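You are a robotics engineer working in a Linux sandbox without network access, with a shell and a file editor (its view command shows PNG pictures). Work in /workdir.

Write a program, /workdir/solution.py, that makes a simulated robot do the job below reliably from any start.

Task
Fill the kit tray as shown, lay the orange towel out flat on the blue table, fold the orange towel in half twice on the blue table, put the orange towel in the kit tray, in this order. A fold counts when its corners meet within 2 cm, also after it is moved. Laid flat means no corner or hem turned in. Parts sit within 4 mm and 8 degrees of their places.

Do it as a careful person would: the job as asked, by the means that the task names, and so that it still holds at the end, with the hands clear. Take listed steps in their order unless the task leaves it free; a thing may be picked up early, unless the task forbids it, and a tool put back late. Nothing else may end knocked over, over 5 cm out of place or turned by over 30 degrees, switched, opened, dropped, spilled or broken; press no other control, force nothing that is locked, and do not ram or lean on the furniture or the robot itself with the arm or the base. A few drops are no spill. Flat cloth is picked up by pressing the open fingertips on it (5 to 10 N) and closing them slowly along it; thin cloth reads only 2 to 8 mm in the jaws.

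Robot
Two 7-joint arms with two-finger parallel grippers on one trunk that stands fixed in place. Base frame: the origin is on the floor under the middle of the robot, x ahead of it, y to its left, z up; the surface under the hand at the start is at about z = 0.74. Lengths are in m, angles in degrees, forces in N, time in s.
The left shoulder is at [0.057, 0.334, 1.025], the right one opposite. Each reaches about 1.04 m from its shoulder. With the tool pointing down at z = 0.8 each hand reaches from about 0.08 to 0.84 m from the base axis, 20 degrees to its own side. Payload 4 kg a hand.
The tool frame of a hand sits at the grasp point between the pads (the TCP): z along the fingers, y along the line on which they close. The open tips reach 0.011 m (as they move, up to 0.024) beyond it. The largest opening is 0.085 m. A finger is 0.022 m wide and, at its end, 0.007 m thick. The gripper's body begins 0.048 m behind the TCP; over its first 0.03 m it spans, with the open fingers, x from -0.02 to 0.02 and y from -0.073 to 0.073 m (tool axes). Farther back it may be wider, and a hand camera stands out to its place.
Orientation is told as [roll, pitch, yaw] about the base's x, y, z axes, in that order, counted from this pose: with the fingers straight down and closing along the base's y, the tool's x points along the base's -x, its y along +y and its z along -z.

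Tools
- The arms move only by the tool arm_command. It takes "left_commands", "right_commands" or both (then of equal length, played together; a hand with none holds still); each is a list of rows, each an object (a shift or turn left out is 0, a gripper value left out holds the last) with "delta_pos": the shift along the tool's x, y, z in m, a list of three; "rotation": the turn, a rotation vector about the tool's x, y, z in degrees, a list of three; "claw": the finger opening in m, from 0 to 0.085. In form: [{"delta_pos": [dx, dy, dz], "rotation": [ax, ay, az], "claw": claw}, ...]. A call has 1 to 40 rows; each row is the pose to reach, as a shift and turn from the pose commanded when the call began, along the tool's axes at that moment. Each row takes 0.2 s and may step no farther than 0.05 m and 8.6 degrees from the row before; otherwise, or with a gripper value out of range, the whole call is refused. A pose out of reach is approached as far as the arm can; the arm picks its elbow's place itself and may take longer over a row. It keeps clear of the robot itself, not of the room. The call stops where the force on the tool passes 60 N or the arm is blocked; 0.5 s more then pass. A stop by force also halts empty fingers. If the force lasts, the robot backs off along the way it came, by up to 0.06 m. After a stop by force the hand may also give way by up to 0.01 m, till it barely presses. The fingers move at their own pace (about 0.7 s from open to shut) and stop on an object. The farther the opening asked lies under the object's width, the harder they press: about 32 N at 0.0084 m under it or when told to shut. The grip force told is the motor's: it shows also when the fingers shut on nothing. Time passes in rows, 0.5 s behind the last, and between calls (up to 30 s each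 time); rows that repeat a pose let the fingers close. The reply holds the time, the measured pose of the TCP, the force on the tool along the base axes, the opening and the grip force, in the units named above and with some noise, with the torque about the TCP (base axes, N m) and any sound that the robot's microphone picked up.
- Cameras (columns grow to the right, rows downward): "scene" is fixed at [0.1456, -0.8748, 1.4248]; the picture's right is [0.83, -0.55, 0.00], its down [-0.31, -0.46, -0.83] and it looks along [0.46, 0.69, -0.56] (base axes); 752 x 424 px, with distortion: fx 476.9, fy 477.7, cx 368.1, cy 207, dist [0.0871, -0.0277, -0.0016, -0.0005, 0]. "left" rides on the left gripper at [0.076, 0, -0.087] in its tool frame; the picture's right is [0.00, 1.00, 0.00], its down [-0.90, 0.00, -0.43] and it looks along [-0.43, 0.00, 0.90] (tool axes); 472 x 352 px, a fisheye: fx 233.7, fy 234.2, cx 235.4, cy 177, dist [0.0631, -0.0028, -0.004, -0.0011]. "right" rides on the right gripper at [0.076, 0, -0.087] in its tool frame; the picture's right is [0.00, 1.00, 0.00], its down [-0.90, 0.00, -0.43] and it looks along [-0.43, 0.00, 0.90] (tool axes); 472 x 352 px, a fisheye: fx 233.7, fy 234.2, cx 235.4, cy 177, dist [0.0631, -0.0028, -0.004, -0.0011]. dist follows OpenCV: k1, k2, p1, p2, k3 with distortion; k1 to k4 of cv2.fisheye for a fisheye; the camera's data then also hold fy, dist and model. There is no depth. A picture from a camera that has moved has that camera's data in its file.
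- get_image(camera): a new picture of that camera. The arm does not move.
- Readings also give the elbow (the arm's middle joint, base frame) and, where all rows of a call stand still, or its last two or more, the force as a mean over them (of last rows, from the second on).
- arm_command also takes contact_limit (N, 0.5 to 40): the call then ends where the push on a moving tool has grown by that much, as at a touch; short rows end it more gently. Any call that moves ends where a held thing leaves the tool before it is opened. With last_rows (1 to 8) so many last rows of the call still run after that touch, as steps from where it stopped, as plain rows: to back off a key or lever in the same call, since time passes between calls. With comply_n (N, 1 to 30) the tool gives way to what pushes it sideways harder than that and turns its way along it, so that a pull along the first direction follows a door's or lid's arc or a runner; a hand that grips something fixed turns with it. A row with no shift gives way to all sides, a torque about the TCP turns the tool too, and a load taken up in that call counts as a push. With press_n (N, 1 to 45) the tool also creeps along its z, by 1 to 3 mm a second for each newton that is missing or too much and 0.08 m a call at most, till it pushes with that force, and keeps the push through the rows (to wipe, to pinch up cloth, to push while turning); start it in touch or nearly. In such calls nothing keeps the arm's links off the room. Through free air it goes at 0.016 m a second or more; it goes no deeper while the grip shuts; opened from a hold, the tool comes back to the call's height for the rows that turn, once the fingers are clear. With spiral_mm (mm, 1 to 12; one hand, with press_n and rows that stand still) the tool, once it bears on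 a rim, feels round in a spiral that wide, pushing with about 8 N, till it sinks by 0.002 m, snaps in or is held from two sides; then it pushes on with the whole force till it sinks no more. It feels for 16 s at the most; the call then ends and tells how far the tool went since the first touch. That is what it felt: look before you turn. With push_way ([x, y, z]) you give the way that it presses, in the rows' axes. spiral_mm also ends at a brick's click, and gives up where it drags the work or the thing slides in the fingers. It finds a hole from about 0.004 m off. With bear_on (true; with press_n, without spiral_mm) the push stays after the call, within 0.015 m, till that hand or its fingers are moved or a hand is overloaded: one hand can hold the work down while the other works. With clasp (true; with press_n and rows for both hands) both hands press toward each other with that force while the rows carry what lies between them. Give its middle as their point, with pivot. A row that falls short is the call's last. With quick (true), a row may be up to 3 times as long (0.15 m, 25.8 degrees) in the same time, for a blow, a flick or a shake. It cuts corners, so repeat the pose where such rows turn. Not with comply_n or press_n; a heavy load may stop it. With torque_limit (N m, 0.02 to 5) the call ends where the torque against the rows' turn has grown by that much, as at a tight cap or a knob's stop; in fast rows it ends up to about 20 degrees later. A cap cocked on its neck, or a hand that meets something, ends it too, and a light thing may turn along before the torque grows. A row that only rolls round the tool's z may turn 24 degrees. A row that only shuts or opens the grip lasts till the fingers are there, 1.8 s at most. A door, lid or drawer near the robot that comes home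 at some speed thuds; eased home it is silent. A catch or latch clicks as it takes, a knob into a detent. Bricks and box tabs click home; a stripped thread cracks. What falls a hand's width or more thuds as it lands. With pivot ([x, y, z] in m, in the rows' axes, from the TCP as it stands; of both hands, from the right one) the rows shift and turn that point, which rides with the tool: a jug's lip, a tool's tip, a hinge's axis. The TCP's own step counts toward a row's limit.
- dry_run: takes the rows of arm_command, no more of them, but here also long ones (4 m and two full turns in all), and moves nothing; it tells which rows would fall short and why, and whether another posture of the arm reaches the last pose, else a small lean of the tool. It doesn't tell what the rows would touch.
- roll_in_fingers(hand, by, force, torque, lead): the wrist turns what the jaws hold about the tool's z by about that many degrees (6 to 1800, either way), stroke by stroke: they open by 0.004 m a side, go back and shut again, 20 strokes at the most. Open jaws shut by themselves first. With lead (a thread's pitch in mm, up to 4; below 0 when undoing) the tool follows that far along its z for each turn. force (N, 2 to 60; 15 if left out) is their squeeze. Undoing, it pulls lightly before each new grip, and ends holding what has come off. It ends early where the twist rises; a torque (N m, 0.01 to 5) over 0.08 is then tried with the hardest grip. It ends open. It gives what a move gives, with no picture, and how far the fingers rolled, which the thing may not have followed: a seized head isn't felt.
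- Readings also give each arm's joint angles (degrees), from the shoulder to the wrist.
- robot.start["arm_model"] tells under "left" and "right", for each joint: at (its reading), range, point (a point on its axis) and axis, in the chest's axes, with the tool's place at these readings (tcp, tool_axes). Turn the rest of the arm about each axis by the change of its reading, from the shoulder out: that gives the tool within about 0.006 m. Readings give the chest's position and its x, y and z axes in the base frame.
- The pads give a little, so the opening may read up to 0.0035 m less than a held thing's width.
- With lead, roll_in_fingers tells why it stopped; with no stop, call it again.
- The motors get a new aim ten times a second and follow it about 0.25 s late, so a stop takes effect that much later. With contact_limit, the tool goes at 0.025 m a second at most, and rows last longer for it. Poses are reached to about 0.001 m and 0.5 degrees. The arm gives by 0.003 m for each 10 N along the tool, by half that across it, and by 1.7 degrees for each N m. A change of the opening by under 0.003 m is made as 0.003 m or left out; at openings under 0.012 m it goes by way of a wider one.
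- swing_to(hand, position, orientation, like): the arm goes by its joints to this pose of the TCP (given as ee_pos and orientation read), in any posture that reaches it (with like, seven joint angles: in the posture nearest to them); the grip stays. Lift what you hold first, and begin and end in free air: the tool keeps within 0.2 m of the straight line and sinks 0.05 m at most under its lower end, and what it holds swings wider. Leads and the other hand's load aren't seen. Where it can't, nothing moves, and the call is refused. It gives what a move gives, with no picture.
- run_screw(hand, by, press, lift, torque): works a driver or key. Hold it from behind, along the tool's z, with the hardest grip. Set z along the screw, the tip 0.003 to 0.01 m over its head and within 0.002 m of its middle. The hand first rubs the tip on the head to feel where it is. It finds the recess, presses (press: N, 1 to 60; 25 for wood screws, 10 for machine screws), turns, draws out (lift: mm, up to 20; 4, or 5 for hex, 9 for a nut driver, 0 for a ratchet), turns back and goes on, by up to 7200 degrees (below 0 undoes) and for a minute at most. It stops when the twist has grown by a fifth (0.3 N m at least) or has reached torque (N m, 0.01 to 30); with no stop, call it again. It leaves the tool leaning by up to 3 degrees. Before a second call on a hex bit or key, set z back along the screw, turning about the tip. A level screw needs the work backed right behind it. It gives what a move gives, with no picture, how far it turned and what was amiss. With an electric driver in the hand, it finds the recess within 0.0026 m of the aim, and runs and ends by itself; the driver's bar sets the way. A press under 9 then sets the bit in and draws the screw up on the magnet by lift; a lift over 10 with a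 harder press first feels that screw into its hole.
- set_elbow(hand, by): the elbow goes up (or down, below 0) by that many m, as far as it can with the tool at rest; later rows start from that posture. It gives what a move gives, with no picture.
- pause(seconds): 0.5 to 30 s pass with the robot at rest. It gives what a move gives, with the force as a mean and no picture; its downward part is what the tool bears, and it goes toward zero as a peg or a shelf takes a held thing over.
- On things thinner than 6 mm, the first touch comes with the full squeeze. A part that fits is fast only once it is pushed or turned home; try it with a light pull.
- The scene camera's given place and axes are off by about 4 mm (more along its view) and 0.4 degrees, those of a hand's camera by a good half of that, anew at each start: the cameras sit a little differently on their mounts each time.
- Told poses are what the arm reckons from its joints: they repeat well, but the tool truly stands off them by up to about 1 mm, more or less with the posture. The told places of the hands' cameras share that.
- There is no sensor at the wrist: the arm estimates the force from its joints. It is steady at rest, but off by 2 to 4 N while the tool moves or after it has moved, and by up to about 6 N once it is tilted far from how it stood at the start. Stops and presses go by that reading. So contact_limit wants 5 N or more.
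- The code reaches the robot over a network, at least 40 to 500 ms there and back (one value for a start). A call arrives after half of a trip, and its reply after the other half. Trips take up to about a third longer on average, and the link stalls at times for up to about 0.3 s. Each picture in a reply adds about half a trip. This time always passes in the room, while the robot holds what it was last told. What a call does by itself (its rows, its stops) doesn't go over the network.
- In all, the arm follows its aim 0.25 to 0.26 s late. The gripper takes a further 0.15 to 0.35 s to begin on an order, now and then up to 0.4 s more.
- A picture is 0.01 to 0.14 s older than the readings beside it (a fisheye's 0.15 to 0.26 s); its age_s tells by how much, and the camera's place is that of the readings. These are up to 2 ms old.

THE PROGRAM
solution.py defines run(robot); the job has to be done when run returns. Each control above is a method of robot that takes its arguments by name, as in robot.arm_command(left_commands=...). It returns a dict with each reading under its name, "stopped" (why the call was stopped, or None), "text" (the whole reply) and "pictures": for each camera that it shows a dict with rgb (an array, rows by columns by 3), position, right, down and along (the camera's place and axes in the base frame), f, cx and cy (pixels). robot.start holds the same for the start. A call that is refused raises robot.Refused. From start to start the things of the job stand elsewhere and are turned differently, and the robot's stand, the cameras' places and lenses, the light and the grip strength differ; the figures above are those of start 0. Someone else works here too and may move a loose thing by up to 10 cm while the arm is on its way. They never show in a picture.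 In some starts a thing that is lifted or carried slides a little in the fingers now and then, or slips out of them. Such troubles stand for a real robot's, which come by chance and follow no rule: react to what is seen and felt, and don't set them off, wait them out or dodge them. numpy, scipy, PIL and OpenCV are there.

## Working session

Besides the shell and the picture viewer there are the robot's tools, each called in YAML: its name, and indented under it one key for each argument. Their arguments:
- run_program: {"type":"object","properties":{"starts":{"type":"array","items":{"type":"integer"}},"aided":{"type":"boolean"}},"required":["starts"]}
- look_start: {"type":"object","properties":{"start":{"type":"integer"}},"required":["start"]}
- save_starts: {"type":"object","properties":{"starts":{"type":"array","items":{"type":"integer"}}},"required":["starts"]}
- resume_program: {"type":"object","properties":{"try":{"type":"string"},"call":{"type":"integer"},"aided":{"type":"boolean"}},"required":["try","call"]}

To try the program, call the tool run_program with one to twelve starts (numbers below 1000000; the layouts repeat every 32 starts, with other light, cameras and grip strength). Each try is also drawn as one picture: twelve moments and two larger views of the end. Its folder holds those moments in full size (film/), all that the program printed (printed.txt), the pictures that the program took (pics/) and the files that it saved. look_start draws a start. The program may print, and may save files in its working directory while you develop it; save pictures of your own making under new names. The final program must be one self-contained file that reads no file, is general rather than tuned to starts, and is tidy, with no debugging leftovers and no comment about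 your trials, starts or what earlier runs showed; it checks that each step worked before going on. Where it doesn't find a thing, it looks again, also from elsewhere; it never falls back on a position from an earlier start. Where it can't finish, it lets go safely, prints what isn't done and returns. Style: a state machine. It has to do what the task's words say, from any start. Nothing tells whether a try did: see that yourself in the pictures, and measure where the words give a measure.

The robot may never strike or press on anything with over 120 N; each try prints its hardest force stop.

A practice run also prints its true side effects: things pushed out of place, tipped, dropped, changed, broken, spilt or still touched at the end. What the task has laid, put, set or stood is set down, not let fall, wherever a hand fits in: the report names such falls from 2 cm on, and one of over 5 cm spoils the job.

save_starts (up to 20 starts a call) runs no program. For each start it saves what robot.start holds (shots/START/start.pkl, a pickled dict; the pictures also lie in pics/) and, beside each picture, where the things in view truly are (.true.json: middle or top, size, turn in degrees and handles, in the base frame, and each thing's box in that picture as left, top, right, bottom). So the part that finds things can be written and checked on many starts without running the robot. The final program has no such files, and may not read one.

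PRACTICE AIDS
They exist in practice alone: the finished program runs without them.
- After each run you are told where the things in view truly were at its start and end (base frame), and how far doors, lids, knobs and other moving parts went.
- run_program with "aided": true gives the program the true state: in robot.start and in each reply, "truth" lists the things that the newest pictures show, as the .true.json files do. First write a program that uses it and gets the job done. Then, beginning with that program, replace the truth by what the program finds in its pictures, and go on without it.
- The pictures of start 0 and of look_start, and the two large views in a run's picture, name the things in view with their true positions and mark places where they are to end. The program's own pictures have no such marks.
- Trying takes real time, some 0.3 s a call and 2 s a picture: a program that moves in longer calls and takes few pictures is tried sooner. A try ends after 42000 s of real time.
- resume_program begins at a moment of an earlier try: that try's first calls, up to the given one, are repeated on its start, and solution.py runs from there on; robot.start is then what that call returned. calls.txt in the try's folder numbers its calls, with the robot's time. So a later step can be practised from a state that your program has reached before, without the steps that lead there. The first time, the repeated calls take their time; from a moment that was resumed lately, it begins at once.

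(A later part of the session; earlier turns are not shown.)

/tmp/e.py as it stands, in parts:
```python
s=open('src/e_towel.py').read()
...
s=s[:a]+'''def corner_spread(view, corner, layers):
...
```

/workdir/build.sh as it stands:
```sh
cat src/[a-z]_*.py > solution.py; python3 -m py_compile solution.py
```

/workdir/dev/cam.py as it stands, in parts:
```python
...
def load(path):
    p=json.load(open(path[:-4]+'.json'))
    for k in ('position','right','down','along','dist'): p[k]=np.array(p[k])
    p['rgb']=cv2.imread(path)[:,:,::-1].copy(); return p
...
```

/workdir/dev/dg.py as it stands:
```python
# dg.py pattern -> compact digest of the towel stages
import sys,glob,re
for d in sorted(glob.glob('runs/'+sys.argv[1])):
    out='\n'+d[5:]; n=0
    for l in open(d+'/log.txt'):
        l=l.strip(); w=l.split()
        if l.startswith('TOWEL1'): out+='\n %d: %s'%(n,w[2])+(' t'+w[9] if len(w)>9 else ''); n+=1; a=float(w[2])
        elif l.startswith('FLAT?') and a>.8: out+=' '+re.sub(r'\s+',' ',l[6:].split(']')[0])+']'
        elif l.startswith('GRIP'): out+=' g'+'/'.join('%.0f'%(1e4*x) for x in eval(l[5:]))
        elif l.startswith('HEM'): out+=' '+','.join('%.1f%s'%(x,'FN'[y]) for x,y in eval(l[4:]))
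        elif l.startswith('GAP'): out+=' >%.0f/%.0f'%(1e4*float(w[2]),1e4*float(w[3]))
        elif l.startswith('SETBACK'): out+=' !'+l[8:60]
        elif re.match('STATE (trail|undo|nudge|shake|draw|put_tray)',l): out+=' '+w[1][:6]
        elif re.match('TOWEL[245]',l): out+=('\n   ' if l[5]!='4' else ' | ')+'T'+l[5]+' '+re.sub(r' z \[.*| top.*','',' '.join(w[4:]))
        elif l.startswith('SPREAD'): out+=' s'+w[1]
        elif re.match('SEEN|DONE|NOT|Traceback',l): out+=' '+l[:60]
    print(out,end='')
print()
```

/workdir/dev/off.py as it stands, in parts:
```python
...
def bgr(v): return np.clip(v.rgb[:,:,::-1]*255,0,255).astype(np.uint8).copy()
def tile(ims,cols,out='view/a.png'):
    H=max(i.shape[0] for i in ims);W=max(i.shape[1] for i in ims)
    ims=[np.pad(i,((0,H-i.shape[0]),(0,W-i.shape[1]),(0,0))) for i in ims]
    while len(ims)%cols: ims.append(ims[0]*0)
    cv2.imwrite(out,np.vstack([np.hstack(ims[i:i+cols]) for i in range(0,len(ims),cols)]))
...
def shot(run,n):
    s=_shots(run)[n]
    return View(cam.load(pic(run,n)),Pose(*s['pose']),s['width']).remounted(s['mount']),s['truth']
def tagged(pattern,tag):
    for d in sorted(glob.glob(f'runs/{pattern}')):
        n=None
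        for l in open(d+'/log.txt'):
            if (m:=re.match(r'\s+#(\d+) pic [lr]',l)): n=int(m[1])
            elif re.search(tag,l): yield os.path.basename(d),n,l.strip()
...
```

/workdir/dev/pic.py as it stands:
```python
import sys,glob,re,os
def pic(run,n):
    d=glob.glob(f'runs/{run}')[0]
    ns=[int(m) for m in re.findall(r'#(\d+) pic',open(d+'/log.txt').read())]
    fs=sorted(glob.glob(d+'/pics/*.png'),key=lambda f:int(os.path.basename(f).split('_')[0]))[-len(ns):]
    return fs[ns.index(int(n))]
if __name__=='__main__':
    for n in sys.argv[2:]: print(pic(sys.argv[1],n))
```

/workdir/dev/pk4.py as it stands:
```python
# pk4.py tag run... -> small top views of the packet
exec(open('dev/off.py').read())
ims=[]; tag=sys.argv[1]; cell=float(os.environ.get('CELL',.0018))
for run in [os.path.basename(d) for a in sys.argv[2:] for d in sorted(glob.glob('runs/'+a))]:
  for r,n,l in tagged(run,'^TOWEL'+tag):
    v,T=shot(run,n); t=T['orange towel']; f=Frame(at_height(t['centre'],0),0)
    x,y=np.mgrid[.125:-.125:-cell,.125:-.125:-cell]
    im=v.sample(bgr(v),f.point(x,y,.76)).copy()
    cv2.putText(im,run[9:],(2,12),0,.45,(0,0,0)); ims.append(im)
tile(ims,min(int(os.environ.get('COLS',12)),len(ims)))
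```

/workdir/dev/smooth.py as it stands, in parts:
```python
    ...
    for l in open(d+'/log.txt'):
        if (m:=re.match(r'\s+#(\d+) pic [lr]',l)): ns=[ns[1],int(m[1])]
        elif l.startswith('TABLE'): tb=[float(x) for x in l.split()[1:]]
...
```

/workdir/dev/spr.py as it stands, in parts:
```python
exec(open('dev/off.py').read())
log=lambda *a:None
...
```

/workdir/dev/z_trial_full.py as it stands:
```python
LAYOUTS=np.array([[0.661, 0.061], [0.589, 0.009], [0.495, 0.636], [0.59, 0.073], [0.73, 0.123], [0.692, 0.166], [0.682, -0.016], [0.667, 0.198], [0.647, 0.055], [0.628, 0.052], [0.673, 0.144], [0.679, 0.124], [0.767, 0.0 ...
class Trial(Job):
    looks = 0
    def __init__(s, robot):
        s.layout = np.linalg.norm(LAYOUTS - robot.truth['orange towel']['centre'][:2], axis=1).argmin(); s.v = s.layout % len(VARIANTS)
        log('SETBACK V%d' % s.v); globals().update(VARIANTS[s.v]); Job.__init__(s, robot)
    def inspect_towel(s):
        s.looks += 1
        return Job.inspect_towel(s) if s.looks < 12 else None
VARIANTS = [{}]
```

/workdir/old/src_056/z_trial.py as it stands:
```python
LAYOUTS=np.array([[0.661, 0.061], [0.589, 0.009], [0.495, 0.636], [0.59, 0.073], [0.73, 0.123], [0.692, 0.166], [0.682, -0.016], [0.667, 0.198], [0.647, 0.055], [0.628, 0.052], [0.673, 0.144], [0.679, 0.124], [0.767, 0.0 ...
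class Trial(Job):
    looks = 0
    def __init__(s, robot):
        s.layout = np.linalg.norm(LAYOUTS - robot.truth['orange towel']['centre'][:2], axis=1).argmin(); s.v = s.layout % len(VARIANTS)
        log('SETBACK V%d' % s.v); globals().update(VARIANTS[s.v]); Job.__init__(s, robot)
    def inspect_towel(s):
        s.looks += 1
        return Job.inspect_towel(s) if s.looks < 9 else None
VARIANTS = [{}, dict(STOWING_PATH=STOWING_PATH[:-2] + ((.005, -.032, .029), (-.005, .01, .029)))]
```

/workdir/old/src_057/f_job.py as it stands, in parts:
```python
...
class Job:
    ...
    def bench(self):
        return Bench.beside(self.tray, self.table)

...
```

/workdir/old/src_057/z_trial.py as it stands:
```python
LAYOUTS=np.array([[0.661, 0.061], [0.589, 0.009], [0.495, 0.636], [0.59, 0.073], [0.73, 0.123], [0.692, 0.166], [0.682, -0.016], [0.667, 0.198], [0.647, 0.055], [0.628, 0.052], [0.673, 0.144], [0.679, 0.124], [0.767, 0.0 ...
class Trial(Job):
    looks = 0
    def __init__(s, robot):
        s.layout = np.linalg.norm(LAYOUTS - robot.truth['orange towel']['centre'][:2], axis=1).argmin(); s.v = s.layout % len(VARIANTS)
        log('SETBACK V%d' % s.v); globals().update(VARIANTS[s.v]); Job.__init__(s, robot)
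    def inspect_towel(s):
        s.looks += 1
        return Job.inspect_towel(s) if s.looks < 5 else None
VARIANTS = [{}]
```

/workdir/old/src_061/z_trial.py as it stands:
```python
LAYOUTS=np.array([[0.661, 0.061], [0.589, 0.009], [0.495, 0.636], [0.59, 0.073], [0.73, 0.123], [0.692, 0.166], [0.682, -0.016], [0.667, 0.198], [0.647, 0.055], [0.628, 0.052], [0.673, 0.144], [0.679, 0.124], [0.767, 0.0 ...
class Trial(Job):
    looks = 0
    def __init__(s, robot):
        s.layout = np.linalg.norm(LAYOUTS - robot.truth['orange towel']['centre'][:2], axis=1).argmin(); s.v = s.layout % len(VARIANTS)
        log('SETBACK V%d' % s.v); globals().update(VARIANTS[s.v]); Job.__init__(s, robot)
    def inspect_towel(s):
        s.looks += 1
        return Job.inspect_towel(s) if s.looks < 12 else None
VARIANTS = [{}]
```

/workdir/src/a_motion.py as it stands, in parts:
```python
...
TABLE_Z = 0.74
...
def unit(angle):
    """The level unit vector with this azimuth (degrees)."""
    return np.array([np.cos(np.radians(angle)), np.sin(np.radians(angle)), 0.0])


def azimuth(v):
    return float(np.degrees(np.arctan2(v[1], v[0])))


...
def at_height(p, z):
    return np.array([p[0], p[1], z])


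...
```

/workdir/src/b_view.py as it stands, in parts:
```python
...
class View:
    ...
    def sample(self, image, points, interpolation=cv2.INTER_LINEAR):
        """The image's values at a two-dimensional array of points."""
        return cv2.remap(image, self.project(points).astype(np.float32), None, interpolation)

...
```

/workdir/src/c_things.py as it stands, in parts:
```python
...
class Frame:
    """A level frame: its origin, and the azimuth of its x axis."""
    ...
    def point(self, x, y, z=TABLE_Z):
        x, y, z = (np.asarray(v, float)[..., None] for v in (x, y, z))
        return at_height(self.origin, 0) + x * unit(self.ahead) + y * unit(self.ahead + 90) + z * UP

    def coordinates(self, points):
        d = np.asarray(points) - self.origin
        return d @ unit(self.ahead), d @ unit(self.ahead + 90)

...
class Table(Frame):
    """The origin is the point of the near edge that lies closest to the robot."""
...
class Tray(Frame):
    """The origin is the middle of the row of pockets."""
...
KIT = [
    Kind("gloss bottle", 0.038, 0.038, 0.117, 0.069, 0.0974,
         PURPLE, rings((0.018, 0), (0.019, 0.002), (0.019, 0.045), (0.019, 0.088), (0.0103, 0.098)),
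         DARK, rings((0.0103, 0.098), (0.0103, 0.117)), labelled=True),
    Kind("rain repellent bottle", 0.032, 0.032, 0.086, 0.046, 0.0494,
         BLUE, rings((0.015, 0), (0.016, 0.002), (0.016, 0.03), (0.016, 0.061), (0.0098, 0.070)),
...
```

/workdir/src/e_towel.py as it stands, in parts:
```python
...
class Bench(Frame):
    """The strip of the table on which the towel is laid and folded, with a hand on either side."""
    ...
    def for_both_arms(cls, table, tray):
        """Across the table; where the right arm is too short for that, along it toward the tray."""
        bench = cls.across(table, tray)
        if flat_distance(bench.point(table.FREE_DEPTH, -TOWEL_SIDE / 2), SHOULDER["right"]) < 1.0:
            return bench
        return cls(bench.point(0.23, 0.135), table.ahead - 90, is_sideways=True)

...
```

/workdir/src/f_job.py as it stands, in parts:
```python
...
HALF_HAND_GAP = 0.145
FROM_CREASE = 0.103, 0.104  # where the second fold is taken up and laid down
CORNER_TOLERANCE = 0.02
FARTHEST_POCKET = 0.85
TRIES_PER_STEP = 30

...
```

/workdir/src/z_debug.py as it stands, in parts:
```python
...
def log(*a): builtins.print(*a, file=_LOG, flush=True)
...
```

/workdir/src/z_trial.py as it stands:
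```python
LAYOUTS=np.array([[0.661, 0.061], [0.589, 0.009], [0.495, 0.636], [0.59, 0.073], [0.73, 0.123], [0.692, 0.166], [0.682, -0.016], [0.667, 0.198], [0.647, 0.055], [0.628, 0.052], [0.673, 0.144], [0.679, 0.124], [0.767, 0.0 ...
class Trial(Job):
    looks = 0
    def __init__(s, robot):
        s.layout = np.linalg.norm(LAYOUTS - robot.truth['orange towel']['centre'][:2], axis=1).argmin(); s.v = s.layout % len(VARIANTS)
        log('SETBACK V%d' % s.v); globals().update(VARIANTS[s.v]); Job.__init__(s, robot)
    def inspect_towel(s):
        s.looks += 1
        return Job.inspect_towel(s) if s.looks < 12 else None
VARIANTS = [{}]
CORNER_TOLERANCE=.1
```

View /workdir/view/a.png

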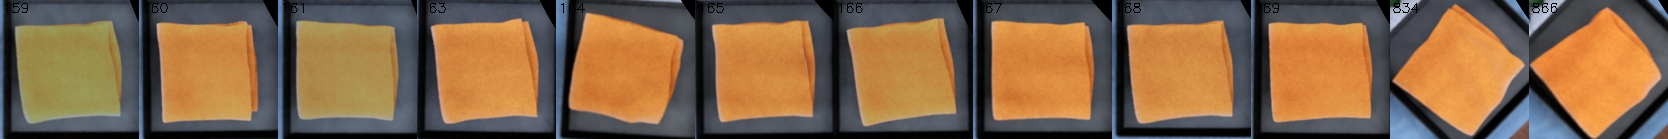

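```bash
cd /workdir && rm -f view/a.png; CELL=.0007 python3 dev/pk4.py '[45]' '073_start164' '073_start834'; for s in 164 834 866; do awk '/STATE stow_towel/{f=1} /STATE check_stowed/{f=0} f' runs/073_start$s/log.txt | cut -c1-170; done
```

```text
STATE stow_towel
   #353 807.6 r [0.6221, -0.3609, 0.9396] [0.2, 12.0, 177.3] F [-1.1, 1.9, -1.0] w 0.0848 0.0 q [2, 31, 8, 86, -6, 51, 5]  
   #354 808.4 r [0.6221, -0.3604, 0.9393] [0.3, 12.0, 177.3] F [-1.1, 2.0, -0.9] w 0.0848 0.1 q [2, 31, 8, 86, -6, 51, 5]  
   #355 pic right
TRAY share 0.57 [-0.7 -2.1] -0.1
   #356 811.7 r [0.6473, -0.123, 0.7845] [-8.1, 0.0, -132.7] F [-0.4, 1.4, -0.2] w 0.082 0.0 q [14, 60, -6, 57, -2, 67, 32]  
   #357 813.5 r [0.6475, -0.1232, 0.7622] [-8.1, 0.0, -132.3] F [-0.4, 1.2, 0.4] w 0.082 0.8 q [13, 62, -6, 58, -2, 65, 32] {'contact_limit': 12} 
   #358 815.0 r [0.6481, -0.1233, 0.7573] [-7.9, 0.1, -132.3] F [-2.7, -1.9, 11.2] w 0.0836 5.0 q [14, 62, -6, 58, -2, 64, 32] {'press_n': 12} 
   #359 820.4 r [0.6219, -0.0967, 0.773] [-7.7, 0.5, -132.4] F [1.3, -2.6, 12.2] w 0.0096 31.8 q [16, 59, -6, 64, -2, 61, 29] {'press_n': 12} 
GRIP [0.0096]
   #360 827.2 r [0.6232, -0.4302, 0.7861] [-0.4, -0.5, -120.1] F [-0.6, 0.5, 0.0] w 0.0092 31.3 q [-14, 52, -7, 77, 7, 53, 65]  
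   #361 832.1 r [0.6546, -0.4471, 0.7858] [-0.4, -0.4, -120.2] F [-1.0, 1.4, -1.6] w 0.082 0.0 q [-14, 55, -7, 68, 7, 58, 66]  
   #362 834.1 r [0.6541, -0.4477, 0.9103] [-0.3, -0.4, -120.2] F [-1.2, 1.1, -1.7] w 0.082 0.0 q [-15, 47, -8, 60, 6, 74, 67]  
STATE stow_towel
   #345 740.7 l [0.7576, 0.2815, 0.9385] [-0.3, 12.1, 175.7] F [-1.2, 1.8, -0.8] w 0.0853 0.0 q [6, 50, 4, 49, -4, 69, 2]  
   #346 741.5 l [0.7576, 0.2815, 0.9388] [-0.3, 12.1, 175.7] F [-1.1, 1.8, -0.7] w 0.0853 0.1 q [6, 50, 4, 49, -4, 68, 2]  
   #347 pic left
TRAY share 0.56 [ 1.9 -1.3] -0.4
   #348 746.1 l [0.6348, 0.4192, 0.784] [-7.9, -0.1, -88.8] F [-0.7, 2.4, 0.9] w 0.0824 0.0 q [2, 58, 23, 64, -20, 69, -71]  
   #349 747.7 l [0.6334, 0.4176, 0.762] [-8.0, -0.1, -88.4] F [-1.1, 3.1, 6.4] w 0.0824 0.3 q [2, 60, 23, 65, -20, 66, -71] {'contact_limit': 12} 
   #350 749.0 l [0.6333, 0.4176, 0.7578] [-8.0, 0.0, -88.4] F [-0.3, 2.6, 8.9] w 0.0835 2.2 q [2, 60, 23, 65, -20, 66, -71] {'press_n': 12} 
   #351 754.2 l [0.5962, 0.4169, 0.7732] [-7.5, -0.3, -88.6] F [2.2, 1.2, 10.7] w 0.0112 19.5 q [3, 55, 23, 76, -20, 61, -68] {'press_n': 12} 
GRIP [0.0112]
   #352 760.5 l [0.8034, 0.2131, 0.7875] [14.6, -7.0, -72.1] F [0.8, 0.6, 3.2] w 0.0104 17.7 q [19, 65, 27, 50, -29, 53, -104]  
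   #353 765.2 l [0.8351, 0.2248, 0.7917] [13.7, -6.6, -71.9] F [-1.5, -0.2, 1.5] w 0.0821 0.1 q [14, 71, 27, 34, -29, 63, -107]  
   #354 767.2 l [0.8338, 0.2264, 0.91] [14.0, -10.5, -72.0] F [-0.1, 2.7, 0.5] w 0.0821 0.0 q [12, 64, 26, 29, -29, 73, -108]  
STATE stow_towel
   #346 748.1 l [0.776, 0.2355, 0.9312] [-0.1, 22.2, 172.2] F [-0.5, 0.9, 1.0] w 0.0851 0.1 q [15, 47, 17, 62, -17, 51, 10]  
   #347 748.9 l [0.7759, 0.2358, 0.9314] [-0.1, 22.3, 172.2] F [-0.5, 0.9, 1.0] w 0.0851 0.1 q [15, 47, 17, 62, -17, 51, 10]  
   #348 pic left
TRAY share 0.57 [-0.8  0.7] 0.4
   #349 753.6 l [0.6348, 0.4134, 0.7844] [-8.1, -0.2, -88.3] F [-0.4, 1.3, 0.2] w 0.0818 0.0 q [9, 61, 38, 64, -33, 73, -64]  
   #350 755.2 l [0.6361, 0.4135, 0.7614] [-8.3, 0.3, -88.3] F [-0.7, 0.4, 1.8] w 0.0825 1.0 q [9, 63, 38, 64, -34, 71, -64] {'contact_limit': 12} 
   #351 756.6 l [0.6363, 0.4133, 0.7575] [-8.0, 0.3, -88.3] F [-0.4, 0.7, 9.8] w 0.0842 3.4 q [9, 64, 38, 65, -34, 70, -64] {'press_n': 12} 
   #352 762.0 l [0.5987, 0.4127, 0.773] [-7.9, 0.4, -88.6] F [2.5, 0.8, 11.1] w 0.0125 22.8 q [11, 58, 38, 75, -33, 66, -60] {'press_n': 12} 
GRIP [0.0125]
   #353 768.1 l [0.7991, 0.2113, 0.7865] [14.7, -7.3, -72.5] F [1.5, -0.3, 3.2] w 0.0112 20.3 q [24, 67, 40, 52, -45, 56, -97]  
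   #354 772.7 l [0.8312, 0.2229, 0.793] [14.0, -7.0, -72.3] F [-0.7, -0.6, 1.1] w 0.0818 0.0 q [18, 72, 41, 38, -44, 64, -101]  
   #355 774.5 l [0.8304, 0.2255, 0.9103] [14.3, -11.1, -72.4] F [0.6, -1.0, -0.3] w 0.0818 0.0 q [16, 64, 40, 33, -43, 74, -103]  
```

View /workdir/view/a.png

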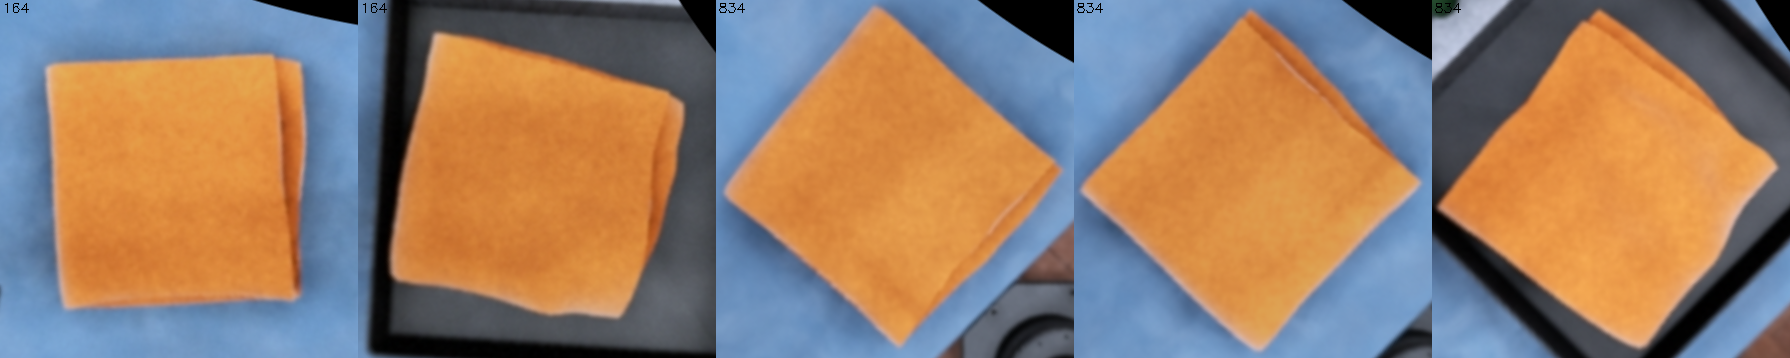

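```bash
cd /workdir && cat > /tmp/p7.py <<'E'
exec(open('dev/off.py').read())
ims=[]
for pat in ['073_start163','072_start770','054_start109','052_start81','073_start16[0124569]']:
    for run,n,l in tagged(pat,r'^GLANCE l \([^)]*\)\s*$'):
        v,T=shot(run,n); im=cv2.resize(bgr(v),None,fx=.75,fy=.75); cv2.putText(im,run,(2,12),0,.45,(255,255,255)); ims.append(im)
tile(ims[:12],4)
E
rm -f view/a.png; python3 /tmp/p7.py; for r in 073_start163 072_start770 054_start109 052_start81; do awk '/STATE fold_again/{f=1} /STATE check_second/{if(f)exit} f' runs/$r/log.txt | cut -c1-110 | grep -v pic | awk 'NR==5||NR==7||NR>9'; done
```

```text
   #252 587.6 l [0.5365, 0.1302, 0.7677] [9.1, 0.5, 178.9] F [0.4, 1.5, 9.3] w 0.0125 34.0 q [16, 46, -2, 95, 
   #253 591.4 l [0.531, -0.0713, 0.8563] [-0.2, -0.6, 179.1] F [-0.4, -1.0, -1.3] w 0.0113 30.7 q [44, 52, 8, 
   #256 594.6 l [0.5323, -0.116, 0.7923] [0.1, 0.1, 178.7] F [0.7, -1.4, 0.5] w 0.0113 30.8 q [46, 60, 7, 55, 
   #257 597.8 l [0.5308, -0.1392, 0.7918] [0.1, 0.1, 178.7] F [-0.2, 0.2, -0.8] w 0.0499 0.1 q [48, 62, 8, 50,
   #258 600.5 l [0.5309, -0.1843, 0.8297] [0.1, 0.1, 178.7] F [-1.2, 0.3, -2.2] w 0.0499 0.0 q [49, 67, 8, 33,
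   #291 715.3 l [0.6609, 0.5794, 0.7687] [8.8, 11.7, 139.0] F [3.2, 1.7, 10.0] w 0.0077 28.2 q [-29, 66, 1, 49
   #292 719.7 l [0.5289, 0.4368, 0.8553] [0.7, -0.1, 136.5] F [0.3, -1.7, -2.2] w 0.0068 25.3 q [-8, 35, 7, 95
   #295 723.1 l [0.4983, 0.4021, 0.7928] [-0.3, 0.1, 137.0] F [0.2, -0.9, -0.2] w 0.0068 25.7 q [-4, 38, 7, 10
   #296 726.5 l [0.4824, 0.385, 0.7926] [-0.2, 0.0, 136.9] F [1.8, -0.8, -1.5] w 0.0505 0.0 q [-2, 36, 7, 110,
   #297 729.2 l [0.4513, 0.3524, 0.8293] [-0.2, 0.0, 136.9] F [0.3, -1.5, -0.5] w 0.0505 0.0 q [3, 29, 8, 115,
   #294 726.4 l [0.6541, 0.2698, 0.7668] [8.8, 0.1, -179.2] F [-0.3, 1.3, 0.7] w 0.0559 0.1 q [1, 55, 0, 73, -
   #296 732.3 l [0.6563, 0.2423, 0.7682] [9.1, 0.1, -179.5] F [0.0, 2.2, 10.4] w 0.0132 28.0 q [4, 55, 0, 72, 
   #298 737.1 l [0.6566, 0.0507, 0.8583] [-0.2, -0.2, -179.3] F [-1.7, 0.6, -0.2] w 0.012 25.8 q [27, 58, 7, 4
GLANCE l (-1 7) 
   #300 739.6 l [0.6584, 0.0008, 0.7923] [-0.1, 0.1, -179.3] F [-2.6, 2.2, -0.1] w 0.012 25.6 q [31, 66, 7, 42
   #301 743.1 l [0.6579, -0.0215, 0.7923] [-0.1, 0.0, -179.3] F [-2.3, 1.4, 0.5] w 0.0504 0.1 q [32, 68, 7, 37
   #302 745.9 l [0.6581, -0.0662, 0.8298] [0.3, 3.8, -179.2] F [-1.4, 1.0, 0.2] w 0.0504 0.1 q [36, 67, 8, 31,
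   #259 621.0 l [0.601, 0.1814, 0.7678] [8.9, 0.0, -178.2] F [0.0, 0.8, -1.4] w 0.0566 0.1 q [11, 50, 1, 84, -
   #261 626.9 l [0.605, 0.1526, 0.7678] [9.4, 0.5, -178.3] F [-0.3, 3.6, 9.8] w 0.0086 22.4 q [14, 51, 1, 82, 
   #263 631.7 l [0.6031, -0.043, 0.8567] [-0.2, -0.4, -178.4] F [-0.9, 0.6, -1.5] w 0.007 19.5 q [37, 58, 9, 4
GLANCE l (-0 4) 
   #265 634.1 l [0.607, -0.0945, 0.7913] [0.0, 0.2, -178.5] F [-0.4, 0.1, 0.7] w 0.007 19.2 q [40, 68, 9, 38, 
   #266 637.4 l [0.6075, -0.1171, 0.791] [-0.1, 0.2, -178.4] F [0.9, 0.4, -0.3] w 0.0499 0.1 q [41, 71, 9, 30,
   #267 640.3 l [0.6063, -0.1625, 0.8292] [0.0, 7.9, -178.4] F [0.1, 1.8, -0.4] w 0.0499 0.0 q [47, 69, 12, 28
```

View /workdir/view/a.png

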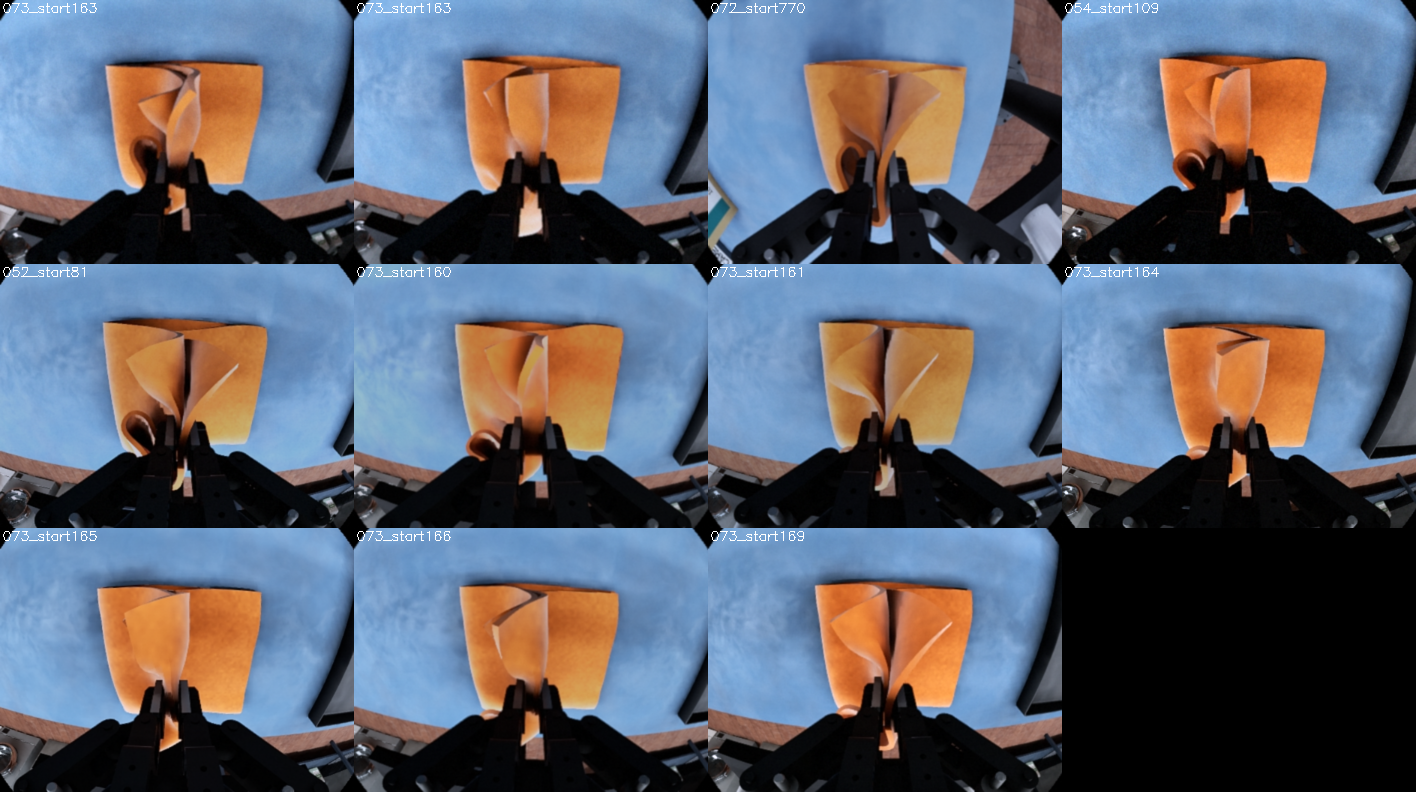

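```bash
cd /workdir && cat dev/trial_base.py; cat dev/var.sh dev/held.sh; grep -n "STATE check_first_fold" -B2 runs/073_start163/log.txt | cut -c1-60;  grep -n "STATE fold_again" -B3 runs/073_start163/log.txt | cut -c1-60
```

```text
class Trial(Job):
    def get_bearings(s):
        r = s.robot.robot; r.get_image(camera='scene'); T = r.truth
        c = T['blue table_top']['top']; t = T['kit tray_top']
        s.table = Table(np.array([c[0] - .364, 0, 0]), 0, c[1] - .6, c[1] + .6); s.tray = Tray(np.array(t['top']) + [.157, 0, 0], 0)
        s.filled = list(KIT)
        c = np.array(T['orange towel']['own_corners']); s.order = np.argsort([(azimuth(p - c.mean(0)) - 90) % 360 for p in c])
        return s.inspect_towel
    def recover(s): return None
    def snap(s, tag, hands=['right']):
        s.robot.stay(hands, [None])
        for h in hands: s.robot.view(h)
        s.robot.robot.get_image(camera='scene')
        log('SNAP', tag, *[np.int32((p - [0, 0, .74]) * 1e3) for p in s.c], 'tips', *[np.int32((s.robot.pose(h).tips() - [0, 0, .74]) * 1e3) for h in hands], *[s.robot.width(h) for h in hands])
    @property
    def c(s): return np.array(s.robot.robot.truth['orange towel']['own_corners'])[s.order]
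# var.sh base trial "constants"
(cat dev/$1; echo "$3"; cat dev/$2) > src/z_trial.py; sh build.sh
(cat dev/trial_held.py; echo "$1") > src/z_trial.py; sh build.sh
379-   #233 548.4 l [0.6186, 0.1917, 0.8157] [0.1, 0.3, 135.
380-   #233 548.4 r [0.6256, -0.2017, 0.8156] [-0.1, 0.1, -1
381:STATE check_first_fold
--
764-   #441 1113.9 l [0.6203, 0.1973, 0.8157] [-0.2, 0.0, 13
765-   #441 1113.9 r [0.6512, -0.1949, 0.8157] [-0.1, -0.3, 
766:STATE check_first_fold
398-   #247 577.5 l [0.5516, 0.1973, 0.8594] [-0.1, 12.3, 16
399-   #248 pic left
400-SPREAD 12.0 2 3 0.604510486125946 0.1816549152135849 179
401:STATE fold_again
--
782-   #454 1141.3 l [0.552, 0.2008, 0.8596] [-0.2, 12.0, 16
783-   #455 pic left
784-SPREAD 6.1 2 3 0.6030345559120178 0.18464244902133942 -1
785:STATE fold_again
```

```bash
cd /workdir && cat > dev/res.py <<'E'
# res.py run call state "overrides" -> z_trial for resuming a dev run at a towel state
import sys,re,pickle,os,numpy as np
run,call,state,over=sys.argv[1],int(sys.argv[2]),sys.argv[3],sys.argv[4]
S=pickle.load(open(f'runs/{run}/views.pkl','rb')); L=open(f'runs/{run}/log.txt').read()
n=max(k for k in S if k<=call); mounts={s['hand']:list(map(float,s['mount'])) for k,s in S.items() if k<=call}
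tb=[float(x) for x in re.search(r'TABLE (.*)',L)[1].split()]
pre=L[:re.search(r'#%d '%call,L).start()]; f=int(re.findall(r'#(\d+) pic',pre[:pre.rindex('TOWEL1')])[-1])
open('src/z_trial.py','w').write(f'''
class Trial(Job):
    def get_bearings(s):
        r = s.robot.robot; r.get_image(camera='scene'); T = r.truth; t = {S[n]['truth']['kit tray_top']}
        s.table = Table(np.array([{tb[0]}, {tb[1]}, 0]), {tb[2]}, 0, 0); s.tray = Tray(np.array(t['top']) + .157 * unit(t['yaw'] + 90), t['yaw'] + 90)
        y = s.table.coordinates(s.tray.origin)[1]; s.table = replace(s.table, right_end=y - .26, left_end=y + .93)
        s.filled = list(KIT); s.robot.mount_error = {{h: np.array(m) for h, m in {mounts}.items()}}
        s.bench = Bench.for_both_arms(s.table, s.tray); s.towel_spot = at_height(T['orange towel']['centre'], TABLE_Z)
        c = np.array({S[f]['truth']['orange towel']['own_corners']}); s.order = np.argsort([(azimuth(p - c.mean(0)) - s.bench.ahead - 90) % 360 for p in c])
        return s.{state}
    def recover(s): return None
    def shake_out(s): return None
    def corners_meet(s, *a): return True
{over}
''')
os.system('sh build.sh')
E
python3 dev/res.py 073_start163 233 check_first_fold "    def stow_towel(s): return None"
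```

```text
(no output)
```

resume_program:
  try: "073_start163"
  call: 233
  aided: true

```text
start 163: the program ran to its end; ended at 614 s after 28 calls; force stops 0; side effects: none; picture: runs/074_start163/film.png
truly, at the start (base frame, m): gloss bottle middle [0.447, 0.126, 0.798], turned 71.0 degrees; rain repellent bottle middle [0.419, 0.006, 0.783], turned 79.0 degrees; scent vial middle [0.717, 0.179, 0.773], turned -66.0 degrees; wax pot middle [0.499, 0.312, 0.764], turned 93.0 degrees; applicator block middle [0.456, 0.218, 0.766], turned -31.0 degrees; orange towel middle [0.59, 0.073, 0.76], its own corners [[0.64, 0.145, 0.743], [0.676, 0.006, 0.746], [0.58, -0.06, 0.743], [0.502, 0.189, 0.743]], 35% lying open; blue table top [0.744, -0.11, 0.74], turned -90.0 degrees; kit tray top [0.545, -0.445, 0.744], turned -90.0 degrees; kit tray middle [0.58, -0.445, 0.756], turned -90.0 degrees
truly, at the end (base frame, m): gloss bottle middle [0.708, -0.353, 0.806], turned 25.0 degrees; rain repellent bottle middle [0.705, -0.402, 0.791], turned -58.0 degrees; scent vial middle [0.706, -0.442, 0.781], turned -23.0 degrees; wax pot middle [0.703, -0.495, 0.772], turned 79.0 degrees; applicator block middle [0.704, -0.55, 0.774], turned -91.0 degrees; orange towel middle [0.516, -0.085, 0.751], its own corners [[0.585, -0.161, 0.763], [0.599, -0.169, 0.743], [0.597, -0.172, 0.748], [0.594, -0.174, 0.753]], 26% lying open; blue table top [0.744, -0.11, 0.74], turned -90.0 degrees; kit tray top [0.548, -0.448, 0.744], turned -91.0 degrees; folded t-shirt middle [0.615, 0.878, 0.769], turned -89.0 degrees; folded t-shirt middle [0.611, 0.868, 0.749], turned -91.0 degrees; kit tray middle [0.583, -0.448, 0.756], turned -91.0 degrees
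```

```bash
cd /workdir && python3 dev/dg.py "074_*"; python3 dev/res.py 073_start163 233 check_first_fold "    def stow_towel(s): return None
FROM_CREASE=.096,.097"
```

```text
074_start163
   T2 364 176 L (5 -16) R (-3 -3) g119 | T4 181 177 (10 -13) (12 -11) (14 -7) MAX 16
```

resume_program:
  try: "073_start163"
  call: 233
  aided: true

```text
start 163: the program ran to its end; ended at 613 s after 28 calls; force stops 0; side effects: none; picture: runs/075_start163/film.png
truly, at the start (base frame, m): gloss bottle middle [0.447, 0.126, 0.798], turned 71.0 degrees; rain repellent bottle middle [0.419, 0.006, 0.783], turned 79.0 degrees; scent vial middle [0.717, 0.179, 0.773], turned -66.0 degrees; wax pot middle [0.499, 0.312, 0.764], turned 93.0 degrees; applicator block middle [0.456, 0.218, 0.766], turned -31.0 degrees; orange towel middle [0.59, 0.073, 0.76], its own corners [[0.64, 0.145, 0.743], [0.676, 0.006, 0.746], [0.58, -0.06, 0.743], [0.502, 0.189, 0.743]], 35% lying open; blue table top [0.744, -0.11, 0.74], turned -90.0 degrees; kit tray top [0.545, -0.445, 0.744], turned -90.0 degrees; kit tray middle [0.58, -0.445, 0.756], turned -90.0 degrees
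truly, at the end (base frame, m): gloss bottle middle [0.708, -0.353, 0.806], turned 25.0 degrees; rain repellent bottle middle [0.705, -0.402, 0.791], turned -58.0 degrees; scent vial middle [0.706, -0.442, 0.781], turned -23.0 degrees; wax pot middle [0.703, -0.495, 0.772], turned 79.0 degrees; applicator block middle [0.704, -0.55, 0.774], turned -91.0 degrees; orange towel middle [0.516, -0.085, 0.752], its own corners [[0.587, -0.16, 0.762], [0.599, -0.168, 0.743], [0.597, -0.172, 0.748], [0.596, -0.173, 0.753]], 27% lying open; blue table top [0.744, -0.11, 0.74], turned -90.0 degrees; kit tray top [0.548, -0.448, 0.744], turned -91.0 degrees; folded t-shirt middle [0.615, 0.878, 0.769], turned -89.0 degrees; folded t-shirt middle [0.611, 0.868, 0.749], turned -91.0 degrees; kit tray middle [0.583, -0.448, 0.756], turned -91.0 degrees
```

```bash
cd /workdir && python3 dev/dg.py "075_*"; python3 dev/res.py 073_start163 233 check_first_fold "    def stow_towel(s): return None
FROM_CREASE=.088,.089"
```

```text
075_start163
   T2 364 176 L (5 -16) R (-3 -3) g113 | T4 180 178 (9 -13) (10 -12) (12 -8) MAX 16
```

resume_program:
  try: "073_start163"
  call: 233
  aided: true

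```text
start 163: the program ran to its end; ended at 612 s after 28 calls; force stops 0; side effects: none; picture: runs/076_start163/film.png
truly, at the start (base frame, m): gloss bottle middle [0.447, 0.126, 0.798], turned 71.0 degrees; rain repellent bottle middle [0.419, 0.006, 0.783], turned 79.0 degrees; scent vial middle [0.717, 0.179, 0.773], turned -66.0 degrees; wax pot middle [0.499, 0.312, 0.764], turned 93.0 degrees; applicator block middle [0.456, 0.218, 0.766], turned -31.0 degrees; orange towel middle [0.59, 0.073, 0.76], its own corners [[0.64, 0.145, 0.743], [0.676, 0.006, 0.746], [0.58, -0.06, 0.743], [0.502, 0.189, 0.743]], 35% lying open; blue table top [0.744, -0.11, 0.74], turned -90.0 degrees; kit tray top [0.545, -0.445, 0.744], turned -90.0 degrees; kit tray middle [0.58, -0.445, 0.756], turned -90.0 degrees
truly, at the end (base frame, m): gloss bottle middle [0.708, -0.353, 0.806], turned 25.0 degrees; rain repellent bottle middle [0.705, -0.402, 0.791], turned -58.0 degrees; scent vial middle [0.706, -0.442, 0.781], turned -23.0 degrees; wax pot middle [0.703, -0.495, 0.772], turned 79.0 degrees; applicator block middle [0.704, -0.55, 0.774], turned -91.0 degrees; orange towel middle [0.517, -0.085, 0.751], its own corners [[0.587, -0.16, 0.761], [0.599, -0.168, 0.743], [0.596, -0.171, 0.748], [0.592, -0.175, 0.752]], 26% lying open; blue table top [0.744, -0.11, 0.74], turned -90.0 degrees; kit tray top [0.548, -0.448, 0.744], turned -91.0 degrees; folded t-shirt middle [0.615, 0.878, 0.769], turned -89.0 degrees; folded t-shirt middle [0.611, 0.868, 0.749], turned -91.0 degrees; kit tray middle [0.583, -0.448, 0.756], turned -91.0 degrees
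```

```bash
cd /workdir && python3 dev/dg.py "076_*"; cat > dev/mid2.py <<'E'
# mid2.py patterns -> mid-fold picture and packet of each second fold
exec(open('dev/off.py').read())
ims=[]
for pat in sys.argv[1:]:
    for run,n,l in tagged(pat,r'^GLANCE l \([^)]*\)\s*$|^TOWEL4'):
        v,T=shot(run,n)
        if l[0]=='G': im=bgr(v)[60:300,120:370].copy()
        else: im=v.sample(bgr(v),Frame(at_height(T['orange towel']['centre'],0),0).point(*np.mgrid[.12:-.12:-.001,.12:-.12:-.001],.76)).copy()
        cv2.putText(im,run,(2,12),0,.45,(255,255,255)); ims.append(im)
tile(ims,6)
E
rm -f view/a.png; python3 dev/mid2.py '07[4-6]_*'
```

```text
076_start163
   T2 364 176 L (5 -16) R (-3 -3) g107 | T4 184 175 (6 -15) (9 -11) (12 -8) MAX 16
```

View /workdir/view/a.png

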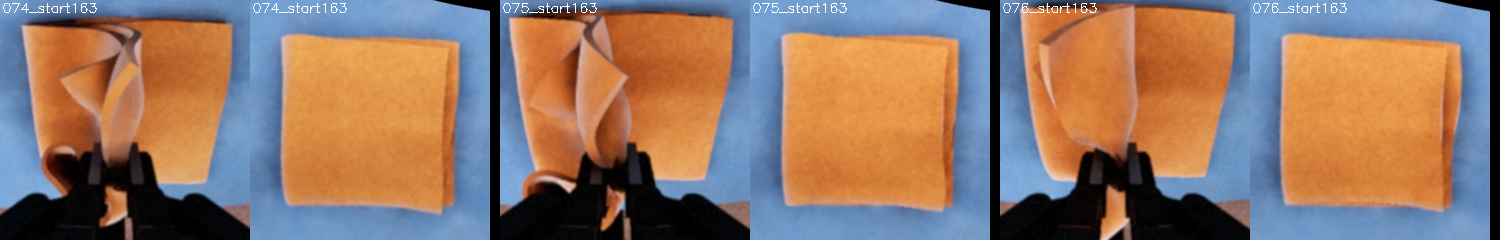

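```bash
cd /workdir && sed -i 's/^FROM_CREASE = 0.103, 0.104/FROM_CREASE = 0.097, 0.098/; s/^TRIES_PER_STEP = 30/TRIES_PER_STEP = 40/' src/f_job.py && sed -i 's/s.looks < 12/s.looks < 22/' dev/z_trial_full.py && cp dev/z_trial_full.py src/z_trial.py && sh build.sh
```

```text
(no output)
```

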